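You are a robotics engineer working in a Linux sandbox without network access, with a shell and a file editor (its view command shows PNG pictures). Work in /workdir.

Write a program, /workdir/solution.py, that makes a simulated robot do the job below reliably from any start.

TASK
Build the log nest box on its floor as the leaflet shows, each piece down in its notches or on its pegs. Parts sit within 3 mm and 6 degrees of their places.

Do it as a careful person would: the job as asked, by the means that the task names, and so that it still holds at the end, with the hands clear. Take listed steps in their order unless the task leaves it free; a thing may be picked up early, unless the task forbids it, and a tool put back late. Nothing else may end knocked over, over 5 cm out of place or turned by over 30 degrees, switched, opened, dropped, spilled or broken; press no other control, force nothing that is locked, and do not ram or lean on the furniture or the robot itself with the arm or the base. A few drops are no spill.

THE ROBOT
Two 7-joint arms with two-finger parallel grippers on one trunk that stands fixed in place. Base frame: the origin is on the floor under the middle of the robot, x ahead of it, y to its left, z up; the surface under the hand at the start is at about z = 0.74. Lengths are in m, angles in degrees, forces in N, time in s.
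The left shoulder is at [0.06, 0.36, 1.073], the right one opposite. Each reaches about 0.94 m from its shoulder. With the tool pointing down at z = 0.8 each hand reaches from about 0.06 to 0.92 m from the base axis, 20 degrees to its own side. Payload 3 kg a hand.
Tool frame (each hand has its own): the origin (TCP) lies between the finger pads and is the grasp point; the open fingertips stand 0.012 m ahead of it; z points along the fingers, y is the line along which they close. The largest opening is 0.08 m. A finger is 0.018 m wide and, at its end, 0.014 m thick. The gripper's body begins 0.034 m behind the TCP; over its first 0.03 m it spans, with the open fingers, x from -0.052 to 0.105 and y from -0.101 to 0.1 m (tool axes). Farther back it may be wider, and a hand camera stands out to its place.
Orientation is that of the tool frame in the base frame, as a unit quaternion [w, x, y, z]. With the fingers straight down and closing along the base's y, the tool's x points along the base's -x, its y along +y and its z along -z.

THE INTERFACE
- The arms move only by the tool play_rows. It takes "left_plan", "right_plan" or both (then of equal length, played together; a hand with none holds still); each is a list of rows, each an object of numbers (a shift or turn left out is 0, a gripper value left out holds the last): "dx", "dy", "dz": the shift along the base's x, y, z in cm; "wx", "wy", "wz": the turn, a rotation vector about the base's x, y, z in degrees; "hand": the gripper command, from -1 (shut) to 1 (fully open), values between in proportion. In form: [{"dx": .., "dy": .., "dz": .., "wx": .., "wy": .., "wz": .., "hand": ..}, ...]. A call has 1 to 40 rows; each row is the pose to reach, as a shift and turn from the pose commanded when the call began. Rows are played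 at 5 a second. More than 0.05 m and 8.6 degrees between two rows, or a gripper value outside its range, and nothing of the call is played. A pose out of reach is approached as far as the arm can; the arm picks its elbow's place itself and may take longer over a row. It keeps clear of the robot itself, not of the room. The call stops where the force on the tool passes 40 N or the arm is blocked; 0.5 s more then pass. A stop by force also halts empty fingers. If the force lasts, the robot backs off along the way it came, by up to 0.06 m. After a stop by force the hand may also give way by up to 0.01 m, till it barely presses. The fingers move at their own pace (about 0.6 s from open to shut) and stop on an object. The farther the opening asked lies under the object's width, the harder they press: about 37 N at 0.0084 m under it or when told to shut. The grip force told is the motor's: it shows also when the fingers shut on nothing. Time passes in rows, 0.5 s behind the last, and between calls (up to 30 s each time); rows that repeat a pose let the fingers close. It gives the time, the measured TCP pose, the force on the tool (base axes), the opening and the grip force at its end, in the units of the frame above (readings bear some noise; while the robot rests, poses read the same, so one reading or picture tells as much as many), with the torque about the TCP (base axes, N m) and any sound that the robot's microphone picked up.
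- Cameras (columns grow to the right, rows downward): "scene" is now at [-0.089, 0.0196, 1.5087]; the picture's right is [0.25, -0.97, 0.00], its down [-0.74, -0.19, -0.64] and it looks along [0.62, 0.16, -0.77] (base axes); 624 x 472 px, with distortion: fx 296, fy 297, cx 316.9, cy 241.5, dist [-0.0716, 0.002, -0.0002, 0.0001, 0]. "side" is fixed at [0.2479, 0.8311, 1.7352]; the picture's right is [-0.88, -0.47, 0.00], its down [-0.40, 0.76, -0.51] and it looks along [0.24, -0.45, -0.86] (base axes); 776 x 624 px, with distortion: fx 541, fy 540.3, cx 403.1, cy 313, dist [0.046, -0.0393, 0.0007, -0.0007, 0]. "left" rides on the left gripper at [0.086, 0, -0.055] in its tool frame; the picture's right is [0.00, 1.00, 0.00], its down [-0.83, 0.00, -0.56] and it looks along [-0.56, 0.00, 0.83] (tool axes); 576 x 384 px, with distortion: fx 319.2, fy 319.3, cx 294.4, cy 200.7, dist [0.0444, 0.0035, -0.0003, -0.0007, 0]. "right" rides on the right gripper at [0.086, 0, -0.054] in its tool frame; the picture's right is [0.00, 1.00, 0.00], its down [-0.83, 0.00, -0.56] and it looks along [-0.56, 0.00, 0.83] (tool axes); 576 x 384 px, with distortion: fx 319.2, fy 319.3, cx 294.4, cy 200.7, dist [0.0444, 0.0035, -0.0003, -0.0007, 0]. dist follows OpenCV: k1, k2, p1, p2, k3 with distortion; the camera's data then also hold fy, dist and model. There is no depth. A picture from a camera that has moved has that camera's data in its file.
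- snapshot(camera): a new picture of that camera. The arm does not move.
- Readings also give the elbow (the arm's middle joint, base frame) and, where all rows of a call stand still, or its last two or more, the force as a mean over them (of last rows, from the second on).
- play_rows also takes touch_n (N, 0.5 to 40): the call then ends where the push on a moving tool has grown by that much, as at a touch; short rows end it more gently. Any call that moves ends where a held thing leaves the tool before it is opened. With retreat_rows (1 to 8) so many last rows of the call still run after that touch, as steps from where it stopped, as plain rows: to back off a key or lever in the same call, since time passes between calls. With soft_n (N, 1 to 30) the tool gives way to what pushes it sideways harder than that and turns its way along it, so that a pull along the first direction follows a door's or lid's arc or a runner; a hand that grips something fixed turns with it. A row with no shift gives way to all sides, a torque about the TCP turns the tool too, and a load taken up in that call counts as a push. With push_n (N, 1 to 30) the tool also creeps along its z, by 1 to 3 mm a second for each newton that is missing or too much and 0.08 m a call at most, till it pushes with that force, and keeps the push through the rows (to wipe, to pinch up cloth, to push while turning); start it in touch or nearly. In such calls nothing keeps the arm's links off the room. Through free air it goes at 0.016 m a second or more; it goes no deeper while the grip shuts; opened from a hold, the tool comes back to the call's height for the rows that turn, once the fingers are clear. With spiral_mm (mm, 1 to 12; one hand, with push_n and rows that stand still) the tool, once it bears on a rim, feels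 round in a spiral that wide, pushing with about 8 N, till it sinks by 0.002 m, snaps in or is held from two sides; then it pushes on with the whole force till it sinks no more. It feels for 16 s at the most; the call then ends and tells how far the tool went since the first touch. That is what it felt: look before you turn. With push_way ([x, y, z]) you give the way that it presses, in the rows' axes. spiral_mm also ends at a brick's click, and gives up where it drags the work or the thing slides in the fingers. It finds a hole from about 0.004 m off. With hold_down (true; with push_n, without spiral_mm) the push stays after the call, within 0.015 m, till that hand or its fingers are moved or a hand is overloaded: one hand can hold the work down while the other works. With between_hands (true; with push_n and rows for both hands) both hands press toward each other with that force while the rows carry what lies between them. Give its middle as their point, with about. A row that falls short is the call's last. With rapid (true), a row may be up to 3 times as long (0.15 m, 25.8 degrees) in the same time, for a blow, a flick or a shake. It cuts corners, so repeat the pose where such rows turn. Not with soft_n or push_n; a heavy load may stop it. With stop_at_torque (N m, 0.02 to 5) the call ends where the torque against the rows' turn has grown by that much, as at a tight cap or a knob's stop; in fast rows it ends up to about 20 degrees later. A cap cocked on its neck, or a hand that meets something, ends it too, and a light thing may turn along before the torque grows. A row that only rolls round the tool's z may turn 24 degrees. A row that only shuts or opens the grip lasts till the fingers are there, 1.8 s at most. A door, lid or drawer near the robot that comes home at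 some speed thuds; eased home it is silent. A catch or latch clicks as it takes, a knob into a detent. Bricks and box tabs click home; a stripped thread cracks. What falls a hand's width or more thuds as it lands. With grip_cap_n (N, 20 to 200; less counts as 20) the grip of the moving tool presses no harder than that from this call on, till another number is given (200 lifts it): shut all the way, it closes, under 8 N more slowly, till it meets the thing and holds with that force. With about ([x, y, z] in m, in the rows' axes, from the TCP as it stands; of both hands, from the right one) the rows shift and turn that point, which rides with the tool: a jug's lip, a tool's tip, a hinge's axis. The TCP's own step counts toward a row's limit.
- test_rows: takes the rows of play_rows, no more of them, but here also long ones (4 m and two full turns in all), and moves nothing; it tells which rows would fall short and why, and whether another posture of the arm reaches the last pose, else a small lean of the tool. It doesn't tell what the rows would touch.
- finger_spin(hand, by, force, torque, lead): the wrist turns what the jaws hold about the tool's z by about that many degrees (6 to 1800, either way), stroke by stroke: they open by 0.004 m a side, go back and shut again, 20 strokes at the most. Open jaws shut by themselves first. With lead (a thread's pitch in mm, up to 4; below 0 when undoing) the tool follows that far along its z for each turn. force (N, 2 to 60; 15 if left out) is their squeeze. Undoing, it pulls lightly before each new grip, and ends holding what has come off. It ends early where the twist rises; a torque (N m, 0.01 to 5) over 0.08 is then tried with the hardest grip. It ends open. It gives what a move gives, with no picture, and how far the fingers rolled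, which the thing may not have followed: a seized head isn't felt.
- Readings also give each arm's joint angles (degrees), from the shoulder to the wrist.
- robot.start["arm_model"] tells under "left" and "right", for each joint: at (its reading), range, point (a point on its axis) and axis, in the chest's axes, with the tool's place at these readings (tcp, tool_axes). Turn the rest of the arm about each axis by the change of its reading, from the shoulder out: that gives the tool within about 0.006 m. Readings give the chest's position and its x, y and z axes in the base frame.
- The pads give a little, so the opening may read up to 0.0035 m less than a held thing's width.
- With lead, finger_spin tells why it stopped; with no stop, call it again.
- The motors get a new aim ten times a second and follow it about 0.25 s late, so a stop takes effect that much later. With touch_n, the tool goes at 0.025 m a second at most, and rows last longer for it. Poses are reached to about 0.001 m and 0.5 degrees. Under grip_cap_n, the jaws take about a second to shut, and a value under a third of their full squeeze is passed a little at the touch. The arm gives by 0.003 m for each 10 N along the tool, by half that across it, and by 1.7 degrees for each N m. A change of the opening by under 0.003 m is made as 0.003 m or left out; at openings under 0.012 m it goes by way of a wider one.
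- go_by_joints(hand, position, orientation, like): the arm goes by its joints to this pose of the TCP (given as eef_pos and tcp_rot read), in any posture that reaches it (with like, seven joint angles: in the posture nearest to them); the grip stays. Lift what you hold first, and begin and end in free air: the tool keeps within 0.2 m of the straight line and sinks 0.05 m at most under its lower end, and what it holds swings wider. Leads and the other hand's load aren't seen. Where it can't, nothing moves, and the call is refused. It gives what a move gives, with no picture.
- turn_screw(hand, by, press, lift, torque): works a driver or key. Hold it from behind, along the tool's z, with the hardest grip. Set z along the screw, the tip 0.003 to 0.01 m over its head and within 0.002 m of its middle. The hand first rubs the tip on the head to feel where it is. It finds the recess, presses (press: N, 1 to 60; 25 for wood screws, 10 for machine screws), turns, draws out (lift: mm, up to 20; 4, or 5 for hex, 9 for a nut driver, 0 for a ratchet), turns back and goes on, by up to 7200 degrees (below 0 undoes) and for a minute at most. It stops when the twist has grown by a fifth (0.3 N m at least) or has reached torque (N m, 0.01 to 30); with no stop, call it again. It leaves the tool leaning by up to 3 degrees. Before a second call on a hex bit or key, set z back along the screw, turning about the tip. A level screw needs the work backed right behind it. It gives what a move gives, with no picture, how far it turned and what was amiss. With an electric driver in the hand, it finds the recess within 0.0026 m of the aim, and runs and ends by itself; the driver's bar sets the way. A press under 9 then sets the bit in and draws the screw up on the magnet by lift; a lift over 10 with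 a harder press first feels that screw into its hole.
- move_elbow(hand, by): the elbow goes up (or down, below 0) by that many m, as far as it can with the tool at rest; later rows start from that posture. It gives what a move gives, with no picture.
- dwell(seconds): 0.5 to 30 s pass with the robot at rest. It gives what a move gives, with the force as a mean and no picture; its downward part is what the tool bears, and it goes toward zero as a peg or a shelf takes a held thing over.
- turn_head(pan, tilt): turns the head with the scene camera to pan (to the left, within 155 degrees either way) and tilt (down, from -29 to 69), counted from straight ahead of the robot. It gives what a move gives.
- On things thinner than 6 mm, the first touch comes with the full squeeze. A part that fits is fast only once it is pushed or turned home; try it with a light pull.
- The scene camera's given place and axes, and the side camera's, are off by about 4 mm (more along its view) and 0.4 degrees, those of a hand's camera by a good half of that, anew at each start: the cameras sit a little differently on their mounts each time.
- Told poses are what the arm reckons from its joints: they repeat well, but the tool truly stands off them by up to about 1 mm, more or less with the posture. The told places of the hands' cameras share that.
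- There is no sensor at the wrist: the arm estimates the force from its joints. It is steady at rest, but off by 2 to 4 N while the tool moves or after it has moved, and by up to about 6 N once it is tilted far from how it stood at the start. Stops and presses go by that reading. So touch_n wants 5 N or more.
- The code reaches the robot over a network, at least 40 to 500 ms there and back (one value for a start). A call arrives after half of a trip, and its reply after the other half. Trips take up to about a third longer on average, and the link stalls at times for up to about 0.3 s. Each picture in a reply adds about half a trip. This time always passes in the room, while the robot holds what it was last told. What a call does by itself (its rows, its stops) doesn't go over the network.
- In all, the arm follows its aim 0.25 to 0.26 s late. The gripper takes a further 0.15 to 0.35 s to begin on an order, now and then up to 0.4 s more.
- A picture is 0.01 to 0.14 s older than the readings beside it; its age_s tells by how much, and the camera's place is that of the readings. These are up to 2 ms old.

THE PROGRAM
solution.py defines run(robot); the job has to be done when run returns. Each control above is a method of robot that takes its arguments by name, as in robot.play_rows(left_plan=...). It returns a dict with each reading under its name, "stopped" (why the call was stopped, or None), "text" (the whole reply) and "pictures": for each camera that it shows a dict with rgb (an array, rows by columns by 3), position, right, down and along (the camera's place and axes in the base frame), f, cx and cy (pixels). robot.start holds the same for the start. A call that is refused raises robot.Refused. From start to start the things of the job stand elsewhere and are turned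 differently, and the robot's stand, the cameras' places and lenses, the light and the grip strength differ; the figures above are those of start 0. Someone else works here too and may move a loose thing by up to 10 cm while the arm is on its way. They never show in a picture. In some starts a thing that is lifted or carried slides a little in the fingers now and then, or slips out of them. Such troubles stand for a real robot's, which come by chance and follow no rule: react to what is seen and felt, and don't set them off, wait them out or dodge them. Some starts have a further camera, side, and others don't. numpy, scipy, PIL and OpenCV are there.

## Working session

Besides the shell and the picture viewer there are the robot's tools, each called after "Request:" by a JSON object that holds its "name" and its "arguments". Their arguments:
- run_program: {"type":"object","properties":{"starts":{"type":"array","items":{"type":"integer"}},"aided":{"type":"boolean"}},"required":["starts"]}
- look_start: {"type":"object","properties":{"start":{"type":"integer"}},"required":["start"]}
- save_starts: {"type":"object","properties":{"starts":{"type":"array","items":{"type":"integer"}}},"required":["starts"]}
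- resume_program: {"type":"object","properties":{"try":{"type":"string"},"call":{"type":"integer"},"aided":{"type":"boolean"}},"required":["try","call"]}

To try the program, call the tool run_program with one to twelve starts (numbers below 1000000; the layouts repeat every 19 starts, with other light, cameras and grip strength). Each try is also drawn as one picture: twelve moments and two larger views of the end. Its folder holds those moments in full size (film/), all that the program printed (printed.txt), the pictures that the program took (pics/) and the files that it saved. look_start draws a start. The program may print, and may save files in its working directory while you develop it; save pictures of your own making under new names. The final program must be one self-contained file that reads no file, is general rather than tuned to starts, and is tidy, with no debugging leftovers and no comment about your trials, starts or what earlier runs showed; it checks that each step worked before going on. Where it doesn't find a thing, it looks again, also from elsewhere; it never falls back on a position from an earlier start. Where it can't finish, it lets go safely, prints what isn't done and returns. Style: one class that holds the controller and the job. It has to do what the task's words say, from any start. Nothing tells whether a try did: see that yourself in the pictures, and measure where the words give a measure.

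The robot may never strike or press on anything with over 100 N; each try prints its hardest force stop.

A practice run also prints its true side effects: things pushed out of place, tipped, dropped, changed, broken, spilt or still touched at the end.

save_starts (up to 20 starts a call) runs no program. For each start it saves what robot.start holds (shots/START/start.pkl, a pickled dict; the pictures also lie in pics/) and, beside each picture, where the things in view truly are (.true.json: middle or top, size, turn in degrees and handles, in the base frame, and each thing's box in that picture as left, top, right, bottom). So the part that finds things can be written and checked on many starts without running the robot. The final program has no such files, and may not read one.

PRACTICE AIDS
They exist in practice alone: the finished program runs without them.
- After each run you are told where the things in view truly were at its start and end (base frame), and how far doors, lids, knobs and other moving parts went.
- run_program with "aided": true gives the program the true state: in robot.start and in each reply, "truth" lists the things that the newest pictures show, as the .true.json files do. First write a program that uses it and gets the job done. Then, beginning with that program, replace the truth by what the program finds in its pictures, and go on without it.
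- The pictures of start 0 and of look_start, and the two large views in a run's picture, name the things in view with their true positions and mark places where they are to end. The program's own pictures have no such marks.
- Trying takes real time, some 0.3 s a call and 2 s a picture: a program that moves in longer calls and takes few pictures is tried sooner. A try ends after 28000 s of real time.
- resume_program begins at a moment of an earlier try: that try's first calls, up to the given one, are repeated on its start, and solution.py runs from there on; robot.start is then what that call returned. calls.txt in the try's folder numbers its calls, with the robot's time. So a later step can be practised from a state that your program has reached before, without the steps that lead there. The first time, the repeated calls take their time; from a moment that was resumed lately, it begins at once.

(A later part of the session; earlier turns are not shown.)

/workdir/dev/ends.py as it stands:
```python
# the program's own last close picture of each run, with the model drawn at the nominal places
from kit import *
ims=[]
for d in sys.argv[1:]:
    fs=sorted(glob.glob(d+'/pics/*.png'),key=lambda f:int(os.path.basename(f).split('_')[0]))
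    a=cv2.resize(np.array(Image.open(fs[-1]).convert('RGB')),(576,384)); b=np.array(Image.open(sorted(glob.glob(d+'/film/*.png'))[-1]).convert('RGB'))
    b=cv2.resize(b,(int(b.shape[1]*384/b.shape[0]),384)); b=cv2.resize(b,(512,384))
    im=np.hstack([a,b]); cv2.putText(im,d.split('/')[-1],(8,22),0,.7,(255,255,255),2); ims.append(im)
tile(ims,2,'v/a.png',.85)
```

View /workdir/v/a.png

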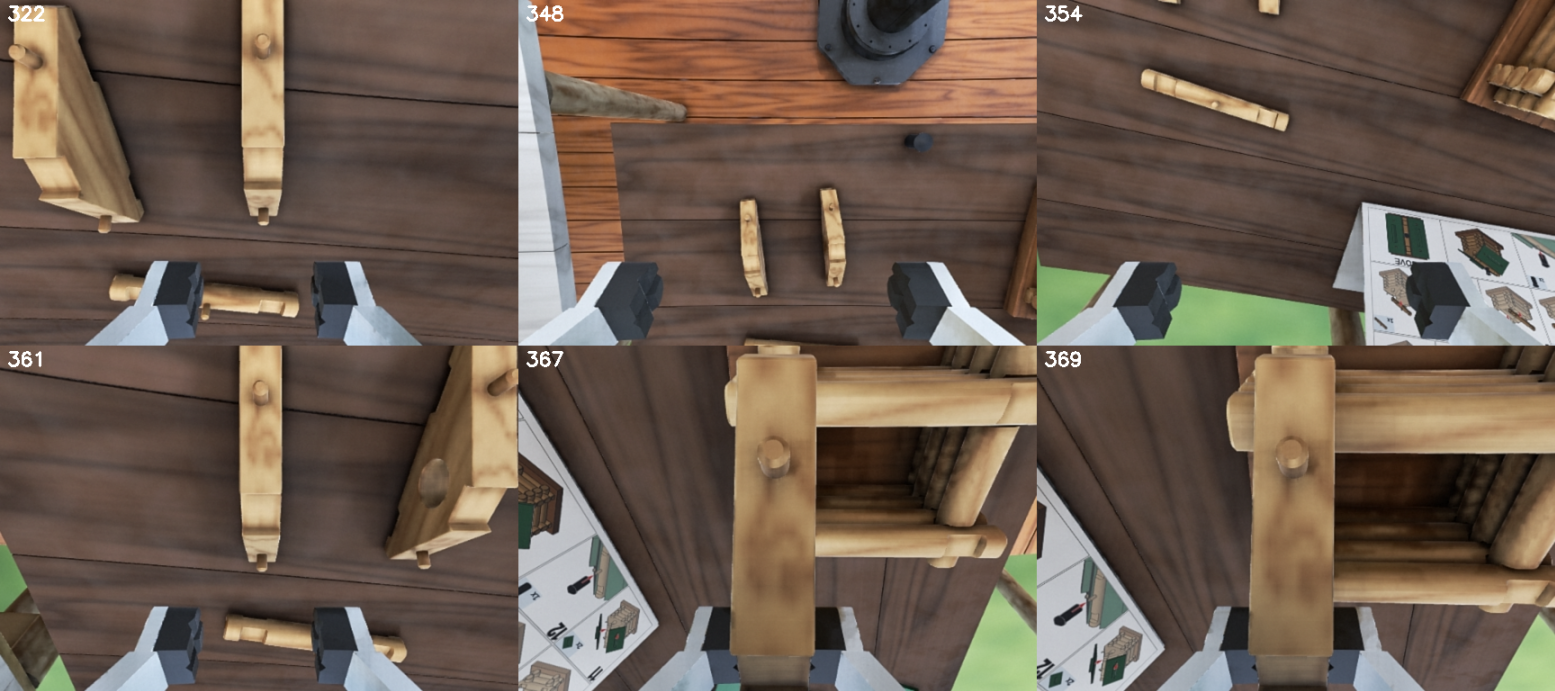

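```bash
cd /workdir && cat dev/peek.py; grep -n "def set_fingers" -A14 solution.py; grep -n "def play" -A28 solution.py; cp dev/peek.py solution.py
```

```text
def run(robot):
    r = robot.start
    print({k: r[k] for k in r if k.startswith('left_') or k in ('stopped','time')})
    print(r.get('text','')[:600])
    for cam in ('scene','side','left','right'):
        try: robot.snapshot(camera=cam)
        except Exception as e: print(cam, e)
981:    def set_fingers(self, hand, opening):
982-        return self.play(hand, [self.tool(hand)] * 2, opening)
983-
984-    def scene(self):
985-        return self.house + self.loose + self.fixtures
986-
987-    def swing(self, hand, start, goal, rise, radius):
988-        """Poses that rise, draw in to that radius, swing about the shoulder, reach out and sink."""
989-        a, b = self.polar(hand, start), self.polar(hand, goal)
990-        nodes, poses = np.array([a, a, a, b, b, b]), []
991-        nodes[1:5, 2] = np.maximum(nodes[1:5, 2], min(a[2], b[2]) + rise)
992-        nodes[2:4, 1] = np.minimum(nodes[2:4, 1], radius)
993-        for one, other in zip(nodes, nodes[1:]):
994-            way = abs(other - one)
995-            length = norm([np.radians(way[0]) * max(one[1], other[1]), way[1], way[2]])
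948:    def play(self, hand, poses, opening=None, **options):
949-        """Plays the poses, and tells whether they were played to the end."""
950-        poses = [*poses, poses[-1]]
951-        for chunk in np.array_split(poses, -(-len(poses) // 40)):
952-            self.readings = self.robot.play_rows(**self.rows(hand, chunk, opening), **options)
953-            if self.held and self.width(self.held.hand) < self.held.width - 6:
954-                kind, self.held = self.held.part.kind, None
955-                raise RuntimeError(f"the {kind} left the fingers")
956-            if self.readings["stopped"]:
957-                return False
958-        return True
959-
960-    def move(self, hand, goal):
961-        """Moves straight to the goal, by touch if that lies lower, and makes up once for what it falls short."""
962-        for _ in range(2):
963-            start = self.tool(hand)
964-            length, angle = apart(start, goal)
965-            count = int(max(length / 0.03, angle / 6)) + 1
966-            way = untwist(inv(start) @ goal)
967-            guard = {"touch_n": 8} if start[2, 3] - goal[2, 3] > 0.02 else {}
968-            if not self.play(hand, [start @ twist(way * (k + 1) / count) for k in range(count)], **guard):
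969-                break
970-            if apart(self.tool(hand), goal)[0] < 3 * MM:
971-                return
972-        raise RuntimeError(f"the {hand} hand did not get where it should")
973-
974-    def withdraw(self, hand, way=None, drift=0):
975-        """Draws the hand back that way, or else along its fingers, gently at first."""
976-        tool = self.tool(hand)
```

Request:
{"name": "resume_program", "arguments": {"try": "068_start211", "call": 325}}

```text
start 211: the program ran to its end; ended at 700 s after 4 calls; force stops 1, the hardest at 40 N; side effects: nest gable holed is still touched; picture: runs/069_start211/film.png
truly, at the start (base frame, m): nest box floor middle [0.573, 0.088, 0.755], turned -6.0 degrees; long notched log middle [0.425, 0.402, 0.751], turned -94.0 degrees; long notched log middle [0.484, 0.337, 0.751], turned -94.0 degrees; short notched log middle [0.48, -0.073, 0.751], turned -12.0 degrees; short notched log middle [0.414, 0.09, 0.751], turned 94.0 degrees; long notched log middle [0.539, 0.344, 0.751], turned -89.0 degrees; long notched log middle [0.585, 0.335, 0.751], turned -90.0 degrees; short notched log middle [0.709, -0.126, 0.751], turned -112.0 degrees; short notched log middle [0.592, -0.144, 0.751], turned -89.0 degrees; long notched log middle [0.636, 0.301, 0.751], turned -93.0 degrees; long notched log middle [0.687, 0.334, 0.751], turned -87.0 degrees; short notched log middle [0.635, -0.115, 0.751], turned -90.0 degrees; short notched log middle [0.844, -0.183, 0.751], turned 118.0 degrees; long notched log middle [0.741, 0.343, 0.751], turned -87.0 degrees; long notched log middle [0.804, 0.32, 0.751], turned -89.0 degrees; holed gable middle [0.55, -0.283, 0.771], turned -85.0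 degrees
truly, at the end (base frame, m): nest box floor middle [0.573, 0.088, 0.755], turned -6.0 degrees; long notched log middle [0.568, 0.04, 0.771], turned 174.0 degrees; long notched log middle [0.578, 0.135, 0.771], turned 174.0 degrees; short notched log middle [0.508, 0.095, 0.782], turned 84.0 degrees; short notched log middle [0.639, 0.081, 0.782], turned 84.0 degrees; long notched log middle [0.568, 0.04, 0.816], turned -6.0 degrees; long notched log middle [0.577, 0.135, 0.838], turned -6.0 degrees; short notched log middle [0.638, 0.08, 0.804], turned -96.0 degrees; short notched log middle [0.638, 0.081, 0.827], turned -96.0 degrees; long notched log middle [0.578, 0.135, 0.793], turned -6.0 degrees; long notched log middle [0.568, 0.04, 0.793], turned -6.0 degrees; short notched log middle [0.507, 0.094, 0.804], turned -96.0 degrees; short notched log middle [0.507, 0.095, 0.827], turned -96.0 degrees; long notched log middle [0.578, 0.135, 0.816], turned -6.0 degrees; long notched log middle [0.568, 0.04, 0.838], turned -6.0 degrees; holed gable middle [0.55, -0.282, 0.771], turned -85.0 degrees
{'stopped': 'stopped in row 1 (right hand): the force on the tool passed its limit at 40 N (the readings are from after the stop); the commanded pose is now the measured one', 'time': 699.7, 'left_eef_pos': [0.3428, 0.6145, 1.0802], 'left_tcp_rot': [-0.131, -0.356, 0.924, -0.05], 'left_force': [2.1, 0.3, -0.8], 'left_mean force': [2.18, -0.36, -0.78], 'left_moment': [-0.08, 0.05, -0.03], 'left_width': 0.08, 'left_gripper_force': 0.0, 'left_joint angles': [-20.1, -20.9, -20.0, 135.6, -6.0, 80.3, 6.1], 'left_elbow': [0.0119, 0.373, 1.3959]}
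time: 699.7
left_eef_pos: [0.3428, 0.6145, 1.0802]
left_tcp_rot: [-0.131, -0.356, 0.924, -0.05]
left_force: [2.1, 0.3, -0.8]
left_mean force: [2.18, -0.36, -0.78]
left_moment: [-0.08, 0.05, -0.03]
left_width: 0.08
left_gripper_force: 0.0
left_joint angles: [-20.1, -20.9, -20.0, 135.6, -6.0, 80.3, 6.1]
left_elbow: [0.0119, 0.373, 1.3959]
right_eef_pos: [0.5506, -0.2834, 0.7911]
right_tcp_rot: [0.003, -0.046, 0.999, 0.0]
right_force: [0.7, 1.0, 0.6]
right_mean force: [-0.58, 0.6, 1.48]
right_moment: [-0.21, 0.22, 0.09]
right_width: 0.0219
right_gripper_force: 37.7
right_joint angles: [3.1, 23.3,
```

```bash
cd /workdir && cp cand_068.py solution.py && cmp solution.py cand_068.py
```

```text
(no output)
```

```bash
cd /workdir && cmp solution.py cand_068.py && echo "solution.py is cand_068" && wc -l solution.py
```

```text
solution.py is cand_068
1697 solution.py
```

Request:
{"name": "run_program", "arguments": {"starts": [219,220,221,222,223,224,225,226]}}

```text
start 219: the program ran to its end; ended at 972 s after 442 calls; force stops 0; side effects: none; picture: runs/070_start219/film.png
truly, at the start (base frame, m): nest box floor middle [0.579, 0.116, 0.755], turned 177.0 degrees; long notched log middle [0.425, 0.164, 0.751], turned -85.0 degrees; long notched log middle [0.477, 0.32, 0.751], turned -86.0 degrees; short notched log middle [0.407, -0.132, 0.751], turned -90.0 degrees; short notched log middle [0.49, -0.13, 0.751], turned -85.0 degrees; long notched log middle [0.534, 0.323, 0.751], turned -85.0 degrees; long notched log middle [0.585, 0.335, 0.751], turned -90.0 degrees; short notched log middle [0.538, -0.069, 0.751], turned -91.0 degrees; short notched log middle [0.587, -0.099, 0.751], turned -90.0 degrees; long notched log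 middle [0.627, 0.372, 0.751], turned -89.0 degrees; long notched log middle [0.679, 0.364, 0.751], turned -96.0 degrees; short notched log middle [0.629, -0.129, 0.751], turned -91.0 degrees; short notched log middle [0.704, -0.152, 0.751], turned -92.0 degrees; long notched log middle [0.734, 0.304, 0.751], turned -88.0 degrees; long notched log middle [0.814, 0.353, 0.751], turned -104.0 degrees; holed gable middle [0.525, -0.361, 0.771], turned -169.0 degrees
truly, at the end (base frame, m): nest box floor middle [0.579, 0.115, 0.755], turned 177.0 degrees; long notched log middle [0.583, 0.163, 0.771], turned -3.0 degrees; long notched log middle [0.577, 0.067, 0.771], turned -3.0 degrees; short notched log middle [0.646, 0.111, 0.782], turned -93.0 degrees; short notched log middle [0.646, 0.111, 0.804], turned -94.0 degrees; long notched log middle [0.583, 0.163, 0.793], turned -4.0 degrees; long notched log middle [0.584, 0.164, 0.838], turned -4.0 degrees; short notched log middle [0.514, 0.119, 0.782], turned -93.0 degrees; short notched log middle [0.647, 0.112, 0.827], turned -94.0 degrees; long notched log middle [0.578, 0.068, 0.815], turned 176.0 degrees; long notched log middle [0.584, 0.164, 0.815], turned -4.0 degrees; short notched log middle [0.515, 0.12, 0.827], turned -94.0 degrees; short notched log middle [0.514, 0.12, 0.804], turned -94.0 degrees; long notched log middle [0.577, 0.068, 0.793], turned 176.0 degrees; long notched log middle [0.578, 0.068, 0.838], turned 176.0 degrees; holed gable middle [0.647, 0.112, 0.869], turned -3.0 degrees
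Piece 6: the long log does not sit in the fingers as it should.
Piece 6: the long log does not lie as expected.
The nest box is built.

start 220: the program ran to its end; ended at 940 s after 416 calls; force stops 0; side effects: none; picture: runs/070_start220/film.png
truly, at the start (base frame, m): nest box floor middle [0.423, 0.147, 0.755], turned 92.0 degrees; long notched log middle [0.321, 0.393, 0.751], turned -92.0 degrees; long notched log middle [0.379, 0.401, 0.751], turned -84.0 degrees; short notched log middle [0.343, -0.06, 0.751], turned -90.0 degrees; short notched log middle [0.398, -0.077, 0.751], turned -90.0 degrees; long notched log middle [0.436, 0.423, 0.751], turned -84.0 degrees; long notched log middle [0.488, 0.396, 0.751], turned -93.0 degrees; short notched log middle [0.464, -0.074, 0.751], turned -89.0 degrees; short notched log middle [0.297, -0.032, 0.751], turned -92.0 degrees; long notched log middle [0.541, 0.401, 0.751], turned -92.0 degrees; long notched log middle [0.593, 0.414, 0.751], turned -89.0 degrees; short notched log middle [0.79, -0.111, 0.751], turned 84.0 degrees; short notched log middle [0.452, -0.369, 0.751], turned 55.0 degrees; long notched log middle [0.647, 0.402, 0.751], turned -99.0 degrees; long notched log middle [0.752, 0.491, 0.751], turned 90.0 degrees; holed gable middle [0.528, -0.137, 0.771], turned -180.0 degrees
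truly, at the end (base frame, m): nest box floor middle [0.422, 0.147, 0.755], turned 92.0 degrees; long notched log middle [0.374, 0.145, 0.815], turned -88.0 degrees; long notched log middle [0.47, 0.148, 0.838], turned -88.0 degrees; short notched log middle [0.424, 0.081, 0.804], turned 2.0 degrees; short notched log middle [0.425, 0.081, 0.782], turned 2.0 degrees; long notched log middle [0.47, 0.149, 0.771], turned -88.0 degrees; long notched log middle [0.375, 0.145, 0.771], turned 92.0 degrees; short notched log middle [0.42, 0.213, 0.782], turned 2.0 degrees; short notched log middle [0.42, 0.213, 0.804], turned 2.0 degrees; long notched log middle [0.47, 0.149, 0.793], turned 92.0 degrees; long notched log middle [0.374, 0.146, 0.793], turned -88.0 degrees; short notched log middle [0.424, 0.081, 0.827], turned 2.0 degrees; short notched log middle [0.42, 0.213, 0.827], turned 2.0 degrees; long notched log middle [0.47, 0.149, 0.815], turned 92.0 degrees; long notched log middle [0.374, 0.145, 0.838], turned 92.0 degrees; holed gable middle [0.42, 0.213, 0.869], turned -88.0 degrees
Piece 10: the long log left the fingers.
The nest box is built.

start 221: the program ran to its end; ended at 1192 s after 525 calls; force stops 0; side effects: none; picture: runs/070_start221/film.png
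truly, at the start (base frame, m): nest box floor middle [0.474, 0.168, 0.755], turned -179.0 degrees; long notched log middle [0.338, 0.372, 0.751], turned -91.0 degrees; long notched log middle [0.391, 0.416, 0.751], turned -94.0 degrees; short notched log middle [0.326, 0.006, 0.751], turned -92.0 degrees; short notched log middle [0.391, -0.011, 0.751], turned -94.0 degrees; long notched log middle [0.445, 0.437, 0.751], turned -90.0 degrees; long notched log middle [0.49, 0.418, 0.751], turned -90.0 degrees; short notched log middle [0.435, -0.015, 0.751], turned -90.0 degrees; short notched log middle [0.485, -0.011, 0.751], turned -95.0 degrees; long notched log middle [0.537, 0.45, 0.751], turned -85.0 degrees; long notched log middle [0.594, 0.445, 0.751], turned -88.0 degrees; short notched log middle [0.665, -0.047, 0.751], turned 61.0 degrees; short notched log middle [0.557, -0.011, 0.751], turned -85.0 degrees; long notched log middle [0.64, 0.384, 0.751], turned -88.0 degrees; long notched log middle [0.693, 0.416, 0.751], turned -94.0 degrees; holed gable middle [0.383, -0.287, 0.771], turned 46.0 degrees
truly, at the end (base frame, m): nest box floor middle [0.474, 0.168, 0.755], turned -179.0 degrees; long notched log middle [0.473, 0.216, 0.771], turned -179.0 degrees; long notched log middle [0.474, 0.12, 0.771], turned 1.0 degrees; short notched log middle [0.539, 0.169, 0.782], turned -89.0 degrees; short notched log middle [0.539, 0.168, 0.827], turned -90.0 degrees; long notched log middle [0.474, 0.119, 0.815], turned -180.0 degrees; long notched log middle [0.473, 0.216, 0.793], turned -179.0 degrees; short notched log middle [0.407, 0.167, 0.827], turned -90.0 degrees; short notched log middle [0.539, 0.168, 0.804], turned -89.0 degrees; long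 notched log middle [0.474, 0.12, 0.793], turned -179.0 degrees; long notched log middle [0.473, 0.119, 0.838], turned -180.0 degrees; short notched log middle [0.407, 0.167, 0.804], turned 91.0 degrees; short notched log middle [0.408, 0.167, 0.782], turned -89.0 degrees; long notched log middle [0.473, 0.215, 0.815], turned -180.0 degrees; long notched log middle [0.472, 0.215, 0.838], turned 0.0 degrees; holed gable middle [0.406, 0.166, 0.869], turned 0.0 degrees
Piece 7: the short log left the fingers.
Piece 7: the short log left the fingers.
Piece 17: the ridge left the fingers.
The nest box is built.

start 222: the program ran to its end; ended at 948 s after 438 calls; force stops 0; side effects: none; picture: runs/070_start222/film.png
truly, at the start (base frame, m): nest box floor middle [0.622, 0.187, 0.755], turned -90.0 degrees; long notched log middle [0.442, 0.451, 0.751], turned -89.0 degrees; long notched log middle [0.499, 0.443, 0.751], turned -96.0 degrees; short notched log middle [0.441, 0.01, 0.751], turned -89.0 degrees; short notched log middle [0.487, 0.02, 0.751], turned -91.0 degrees; long notched log middle [0.547, 0.403, 0.751], turned 89.0 degrees; long notched log middle [0.585, 0.435, 0.751], turned -90.0 degrees; short notched log middle [0.535, -0.015, 0.751], turned -90.0 degrees; short notched log middle [0.456, 0.235, 0.751], turned -118.0 degrees; long notched log middle [0.639, 0.476, 0.751], turned -84.0 degrees; long notched log middle [0.694, 0.42, 0.751], turned -91.0 degrees; short notched log middle [0.608, -0.051, 0.751], turned -111.0 degrees; short notched log middle [0.678, -0.072, 0.751], turned -86.0 degrees; long notched log middle [0.742, 0.443, 0.751], turned -94.0 degrees; long notched log middle [0.838, 0.42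, 0.751], turned -98.0 degrees; holed gable middle [0.731, -0.23, 0.771], turned -125.0 degrees
truly, at the end (base frame, m): nest box floor middle [0.623, 0.187, 0.755], turned -90.0 degrees; long notched log middle [0.671, 0.188, 0.771], turned 90.0 degrees; long notched log middle [0.671, 0.187, 0.793], turned 91.0 degrees; short notched log middle [0.622, 0.253, 0.827], turned 0.0 degrees; short notched log middle [0.623, 0.121, 0.827], turned 0.0 degrees; long notched log middle [0.574, 0.187, 0.815], turned 90.0 degrees; long notched log middle [0.67, 0.187, 0.838], turned 90.0 degrees; short notched log middle [0.622, 0.253, 0.804], turned 1.0 degrees; short notched log middle [0.624, 0.121, 0.782], turned -180.0 degrees; long notched log middle [0.575, 0.187, 0.771], turned 90.0 degrees; long notched log middle [0.575, 0.187, 0.793], turned -89.0 degrees; short notched log middle [0.623, 0.253, 0.782], turned 0.0 degrees; short notched log middle [0.623, 0.121, 0.804], turned 1.0 degrees; long notched log middle [0.671, 0.187, 0.815], turned 90.0 degrees; long notched log middle [0.574, 0.187, 0.838], turned -90.0 degrees; holed gable middle [0.622, 0.253, 0.869], turned -90.0 degrees
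Piece 10: the left fingers did not close on their part.
The nest box is built.

start 223: the program ran to its end; ended at 1124 s after 436 calls; force stops 0; side effects: none; picture: runs/070_start223/film.png
truly, at the start (base frame, m): nest box floor middle [0.352, 0.156, 0.755], turned 77.0 degrees; long notched log middle [0.277, 0.41, 0.751], turned -97.0 degrees; long notched log middle [0.335, 0.387, 0.751], turned -85.0 degrees; short notched log middle [0.281, -0.104, 0.751], turned 79.0 degrees; short notched log middle [0.335, -0.065, 0.751], turned -90.0 degrees; long notched log middle [0.385, 0.385, 0.751], turned -90.0 degrees; long notched log middle [0.435, 0.385, 0.751], turned -90.0 degrees; short notched log middle [0.382, -0.061, 0.751], turned -88.0 degrees; short notched log middle [0.446, -0.092, 0.751], turned -89.0 degrees; long notched log middle [0.479, 0.394, 0.751], turned -91.0 degrees; long notched log middle [0.533, 0.375, 0.751], turned -87.0 degrees; short notched log middle [0.485, -0.065, 0.751], turned -90.0 degrees; short notched log middle [0.531, -0.074, 0.751], turned -93.0 degrees; long notched log middle [0.578, 0.42, 0.751], turned -92.0 degrees; long notched log middle [0.763, 0.439, 0.751], turned -37.0 degrees; holed gable middle [0.573, -0.227, 0.771], turned -100.0 degrees
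truly, at the end (base frame, m): nest box floor middle [0.352, 0.156, 0.755], turned 77.0 degrees; long notched log middle [0.399, 0.145, 0.793], turned -103.0 degrees; long notched log middle [0.305, 0.167, 0.771], turned -103.0 degrees; short notched log middle [0.337, 0.092, 0.782], turned 167.0 degrees; short notched log middle [0.337, 0.092, 0.804], turned -13.0 degrees; long notched log middle [0.399, 0.145, 0.771], turned -103.0 degrees; long notched log middle [0.305, 0.167, 0.815], turned -103.0 degrees; short notched log middle [0.367, 0.22, 0.782], turned -13.0 degrees; short notched log middle [0.366, 0.221, 0.827], turned -13.0 degrees; long notched log middle [0.399, 0.146, 0.838], turned 77.0 degrees; long notched log middle [0.399, 0.146, 0.815], turned 77.0 degrees; short notched log middle [0.337, 0.092, 0.827], turned -13.0 degrees; short notched log middle [0.367, 0.221, 0.804], turned 167.0 degrees; long notched log middle [0.305, 0.167, 0.793], turned -103.0 degrees; long notched log middle [0.305, 0.167, 0.838], turned -103.0 degrees; holed gable middle [0.367, 0.221, 0.869], turned -103.0 degrees
Piece 1: the long log left the fingers.
The nest box is built.

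start 224: the program ran to its end; ended at 980 s after 417 calls; force stops 0; side effects: none; picture: runs/070_start224/film.png
truly, at the start (base frame, m): nest box floor middle [0.506, 0.141, 0.755], turned 162.0 degrees; long notched log middle [0.373, 0.386, 0.751], turned -91.0 degrees; long notched log middle [0.428, 0.386, 0.751], turned -93.0 degrees; short notched log middle [0.381, -0.075, 0.751], turned -85.0 degrees; short notched log middle [0.438, -0.075, 0.751], turned -88.0 degrees; long notched log middle [0.482, 0.366, 0.751], turned -87.0 degrees; long notched log middle [0.542, 0.388, 0.751], turned -91.0 degrees; short notched log middle [0.485, -0.065, 0.751], turned -90.0 degrees; short notched log middle [0.549, -0.077, 0.751], turned -90.0 degrees; long notched log middle [0.589, 0.41, 0.751], turned -90.0 degrees; long notched log middle [0.633, 0.397, 0.751], turned -89.0 degrees; short notched log middle [0.66, -0.32, 0.751], turned 76.0 degrees; short notched log middle [0.624, -0.074, 0.751], turned -112.0 degrees; long notched log middle [0.677, 0.365, 0.751], turned -87.0 degrees; long notched log middle [0.844, 0.346, 0.751], turned -165.0 degrees; holed gable middle [0.458, -0.223, 0.771], turned -108.0 degrees
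truly, at the end (base frame, m): nest box floor middle [0.506, 0.141, 0.755], turned 162.0 degrees; long notched log middle [0.491, 0.095, 0.793], turned -18.0 degrees; long notched log middle [0.491, 0.095, 0.771], turned -18.0 degrees; short notched log middle [0.569, 0.121, 0.804], turned -108.0 degrees; short notched log middle [0.569, 0.121, 0.827], turned -108.0 degrees; long notched log middle [0.521, 0.187, 0.771], turned 162.0 degrees; long notched log middle [0.521, 0.187, 0.793], turned 162.0 degrees; short notched log middle [0.443, 0.162, 0.827], turned -108.0 degrees; short notched log middle [0.569, 0.12, 0.782], turned -108.0 degrees; long notched log middle [0.521, 0.187, 0.838], turned 162.0 degrees; long notched log middle [0.491, 0.096, 0.815], turned 162.0 degrees; short notched log middle [0.443, 0.162, 0.804], turned 72.0 degrees; short notched log middle [0.444, 0.162, 0.782], turned -108.0 degrees; long notched log middle [0.521, 0.187, 0.815], turned 162.0 degrees; long notched log middle [0.491, 0.096, 0.838], turned 162.0 degrees; holed gable middle [0.443, 0.162, 0.869], turned -18.0 degrees
Piece 11: the right fingers did not close on their part.
The nest box is built.

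start 225: the program ran to its end; ended at 839 s after 400 calls; force stops 0; side effects: none; picture: runs/070_start225/film.png
truly, at the start (base frame, m): nest box floor middle [0.517, 0.168, 0.755], turned 174.0 degrees; long notched log middle [0.375, 0.504, 0.751], turned -93.0 degrees; long notched log middle [0.424, 0.385, 0.751], turned -89.0 degrees; short notched log middle [0.365, -0.042, 0.751], turned -91.0 degrees; short notched log middle [0.474, -0.055, 0.751], turned 103.0 degrees; long notched log middle [0.469, 0.394, 0.751], turned -93.0 degrees; long notched log middle [0.524, 0.422, 0.751], turned -88.0 degrees; short notched log middle [0.577, -0.36, 0.751], turned 80.0 degrees; short notched log middle [0.545, -0.061, 0.751], turned -88.0 degrees; long notched log middle [0.576, 0.426, 0.751], turned -84.0 degrees; long notched log middle [0.634, 0.401, 0.751], turned -95.0 degrees; short notched log middle [0.591, -0.037, 0.751], turned -92.0 degrees; short notched log middle [0.527, -0.168, 0.751], turned 177.0 degrees; long notched log middle [0.687, 0.39, 0.751], turned -93.0 degrees; long notched log middle [0.751, 0.357, 0.751], turned -85.0 degrees; holed gable middle [0.707, -0.109, 0.771], turned -67.0 degrees
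truly, at the end (base frame, m): nest box floor middle [0.518, 0.168, 0.755], turned 174.0 degrees; long notched log middle [0.522, 0.216, 0.771], turned -5.0 degrees; long notched log middle [0.513, 0.12, 0.838], turned -5.0 degrees; short notched log middle [0.452, 0.175, 0.782], turned -96.0 degrees; short notched log middle [0.584, 0.162, 0.782], turned 84.0 degrees; long notched log middle [0.522, 0.216, 0.838], turned -5.0 degrees; long notched log middle [0.513, 0.121, 0.771], turned 174.0 degrees; short notched log middle [0.452, 0.175, 0.827], turned 84.0 degrees; short notched log middle [0.452, 0.175, 0.804], turned -96.0 degrees; long notched log middle [0.523, 0.216, 0.793], turned -5.0 degrees; long notched log middle [0.513, 0.121, 0.793], turned 175.0 degrees; short notched log middle [0.583, 0.162, 0.827], turned -96.0 degrees; short notched log middle [0.584, 0.162, 0.804], turned -96.0 degrees; long notched log middle [0.523, 0.216, 0.815], turned 174.0 degrees; long notched log middle [0.513, 0.121, 0.815], turned -6.0 degrees; holed gable middle [0.583, 0.162, 0.869], turned -5.0 degrees
Piece 1: the long log left the fingers.
The nest box is built.

start 226: the program ran to its end; ended at 874 s after 379 calls; force stops 0; side effects: none; picture: runs/070_start226/film.png
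truly, at the start (base frame, m): nest box floor middle [0.571, 0.121, 0.755], turned -173.0 degrees; long notched log middle [0.417, 0.342, 0.751], turned -100.0 degrees; long notched log middle [0.478, 0.346, 0.751], turned -93.0 degrees; short notched log middle [0.434, -0.119, 0.751], turned -89.0 degrees; short notched log middle [0.485, -0.115, 0.751], turned -90.0 degrees; long notched log middle [0.531, 0.361, 0.751], turned 83.0 degrees; long notched log middle [0.585, 0.335, 0.751], turned -90.0 degrees; short notched log middle [0.501, -0.357, 0.751], turned -14.0 degrees; short notched log middle [0.621, -0.1, 0.751], turned -91.0 degrees; long notched log middle [0.647, 0.33, 0.751], turned -93.0 degrees; long notched log middle [0.694, 0.491, 0.751], turned 9.0 degrees; short notched log middle [0.555, -0.131, 0.751], turned 78.0 degrees; short notched log middle [0.686, -0.133, 0.751], turned -91.0 degrees; long notched log middle [0.754, 0.353, 0.751], turned -72.0 degrees; long notched log middle [0.834, 0.39, 0.751], turned -82.0 degrees; holed gable middle [0.499, -0.245, 0.771], turned -88.0 degrees
truly, at the end (base frame, m): nest box floor middle [0.571, 0.121, 0.755], turned -173.0 degrees; long notched log middle [0.577, 0.074, 0.815], turned -173.0 degrees; long notched log middle [0.565, 0.169, 0.815], turned 7.0 degrees; short notched log middle [0.505, 0.113, 0.827], turned -83.0 degrees; short notched log middle [0.636, 0.129, 0.804], turned -83.0 degrees; long notched log middle [0.576, 0.074, 0.838], turned 7.0 degrees; long notched log middle [0.577, 0.073, 0.771], turned -173.0 degrees; short notched log middle [0.636, 0.13, 0.827], turned -83.0 degrees; short notched log middle [0.505, 0.112, 0.782], turned -82.0 degrees; long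 notched log middle [0.564, 0.169, 0.771], turned -173.0 degrees; long notched log middle [0.577, 0.073, 0.793], turned 7.0 degrees; short notched log middle [0.636, 0.129, 0.782], turned 98.0 degrees; short notched log middle [0.505, 0.113, 0.804], turned -83.0 degrees; long notched log middle [0.565, 0.168, 0.793], turned 7.0 degrees; long notched log middle [0.564, 0.169, 0.838], turned 7.0 degrees; holed gable middle [0.635, 0.13, 0.869], turned 7.0 degrees
The nest box is built.
```

```bash
cd /workdir && cmp solution.py cand_068.py && echo "solution.py is cand_068" && python dev/ends.py runs/070_* && cat runs/068_*/printed.txt runs/070_*/printed.txt | sed -E 's/^Piece [0-9]+: //; s/the (short log|long log|roof|ridge|left|right) /the X /' | sort | uniq -c; grep -n -i -E "open\(|pickle|truth|np\.load|imwrite|imread|trial|debug|TODO|start [0-9]" solution.py; grep -n -E "^(import|from|class) |^def run" solution.py
```

```text
solution.py is cand_068
     20 The nest box is built.
      3 the X does not lie as expected.
      1 the X does not sit in the fingers as it should.
      5 the X fingers did not close on their part.
      3 the X hand met something.
     16 the X left the fingers.
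5:from collections import Counter
6:from contextlib import suppress
7:from functools import cache, partial
8:from itertools import chain, islice, product, takewhile
9:from types import SimpleNamespace as Record
11:import cv2
12:import numpy as np
13:from numpy.linalg import inv, norm
14:from scipy.ndimage import gaussian_filter1d
15:from scipy.spatial import ConvexHull
16:from scipy.spatial.transform import Rotation
869:class NestBoxBuilder:
1694:def run(robot):
```

View /workdir/v/a.png

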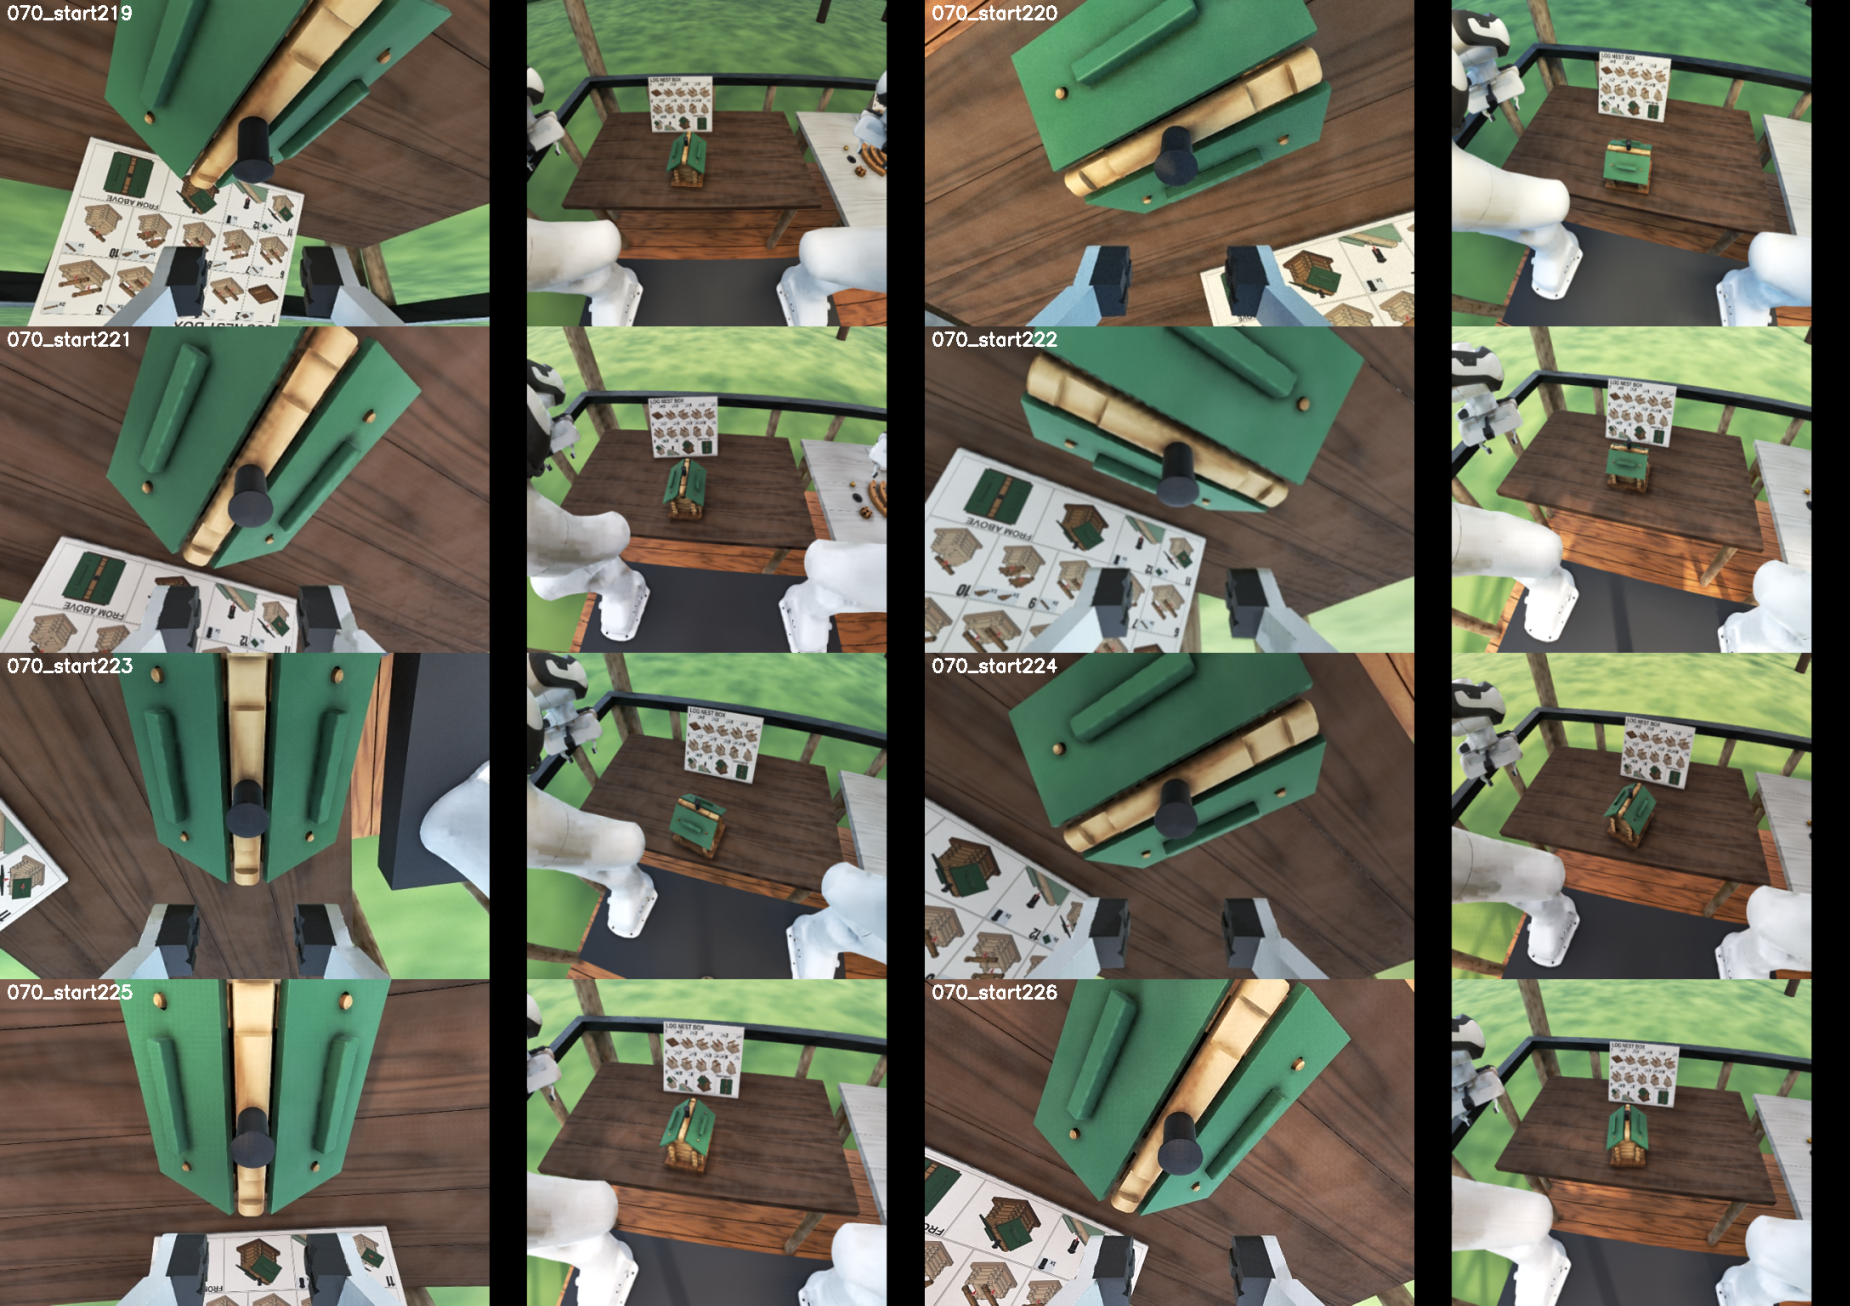

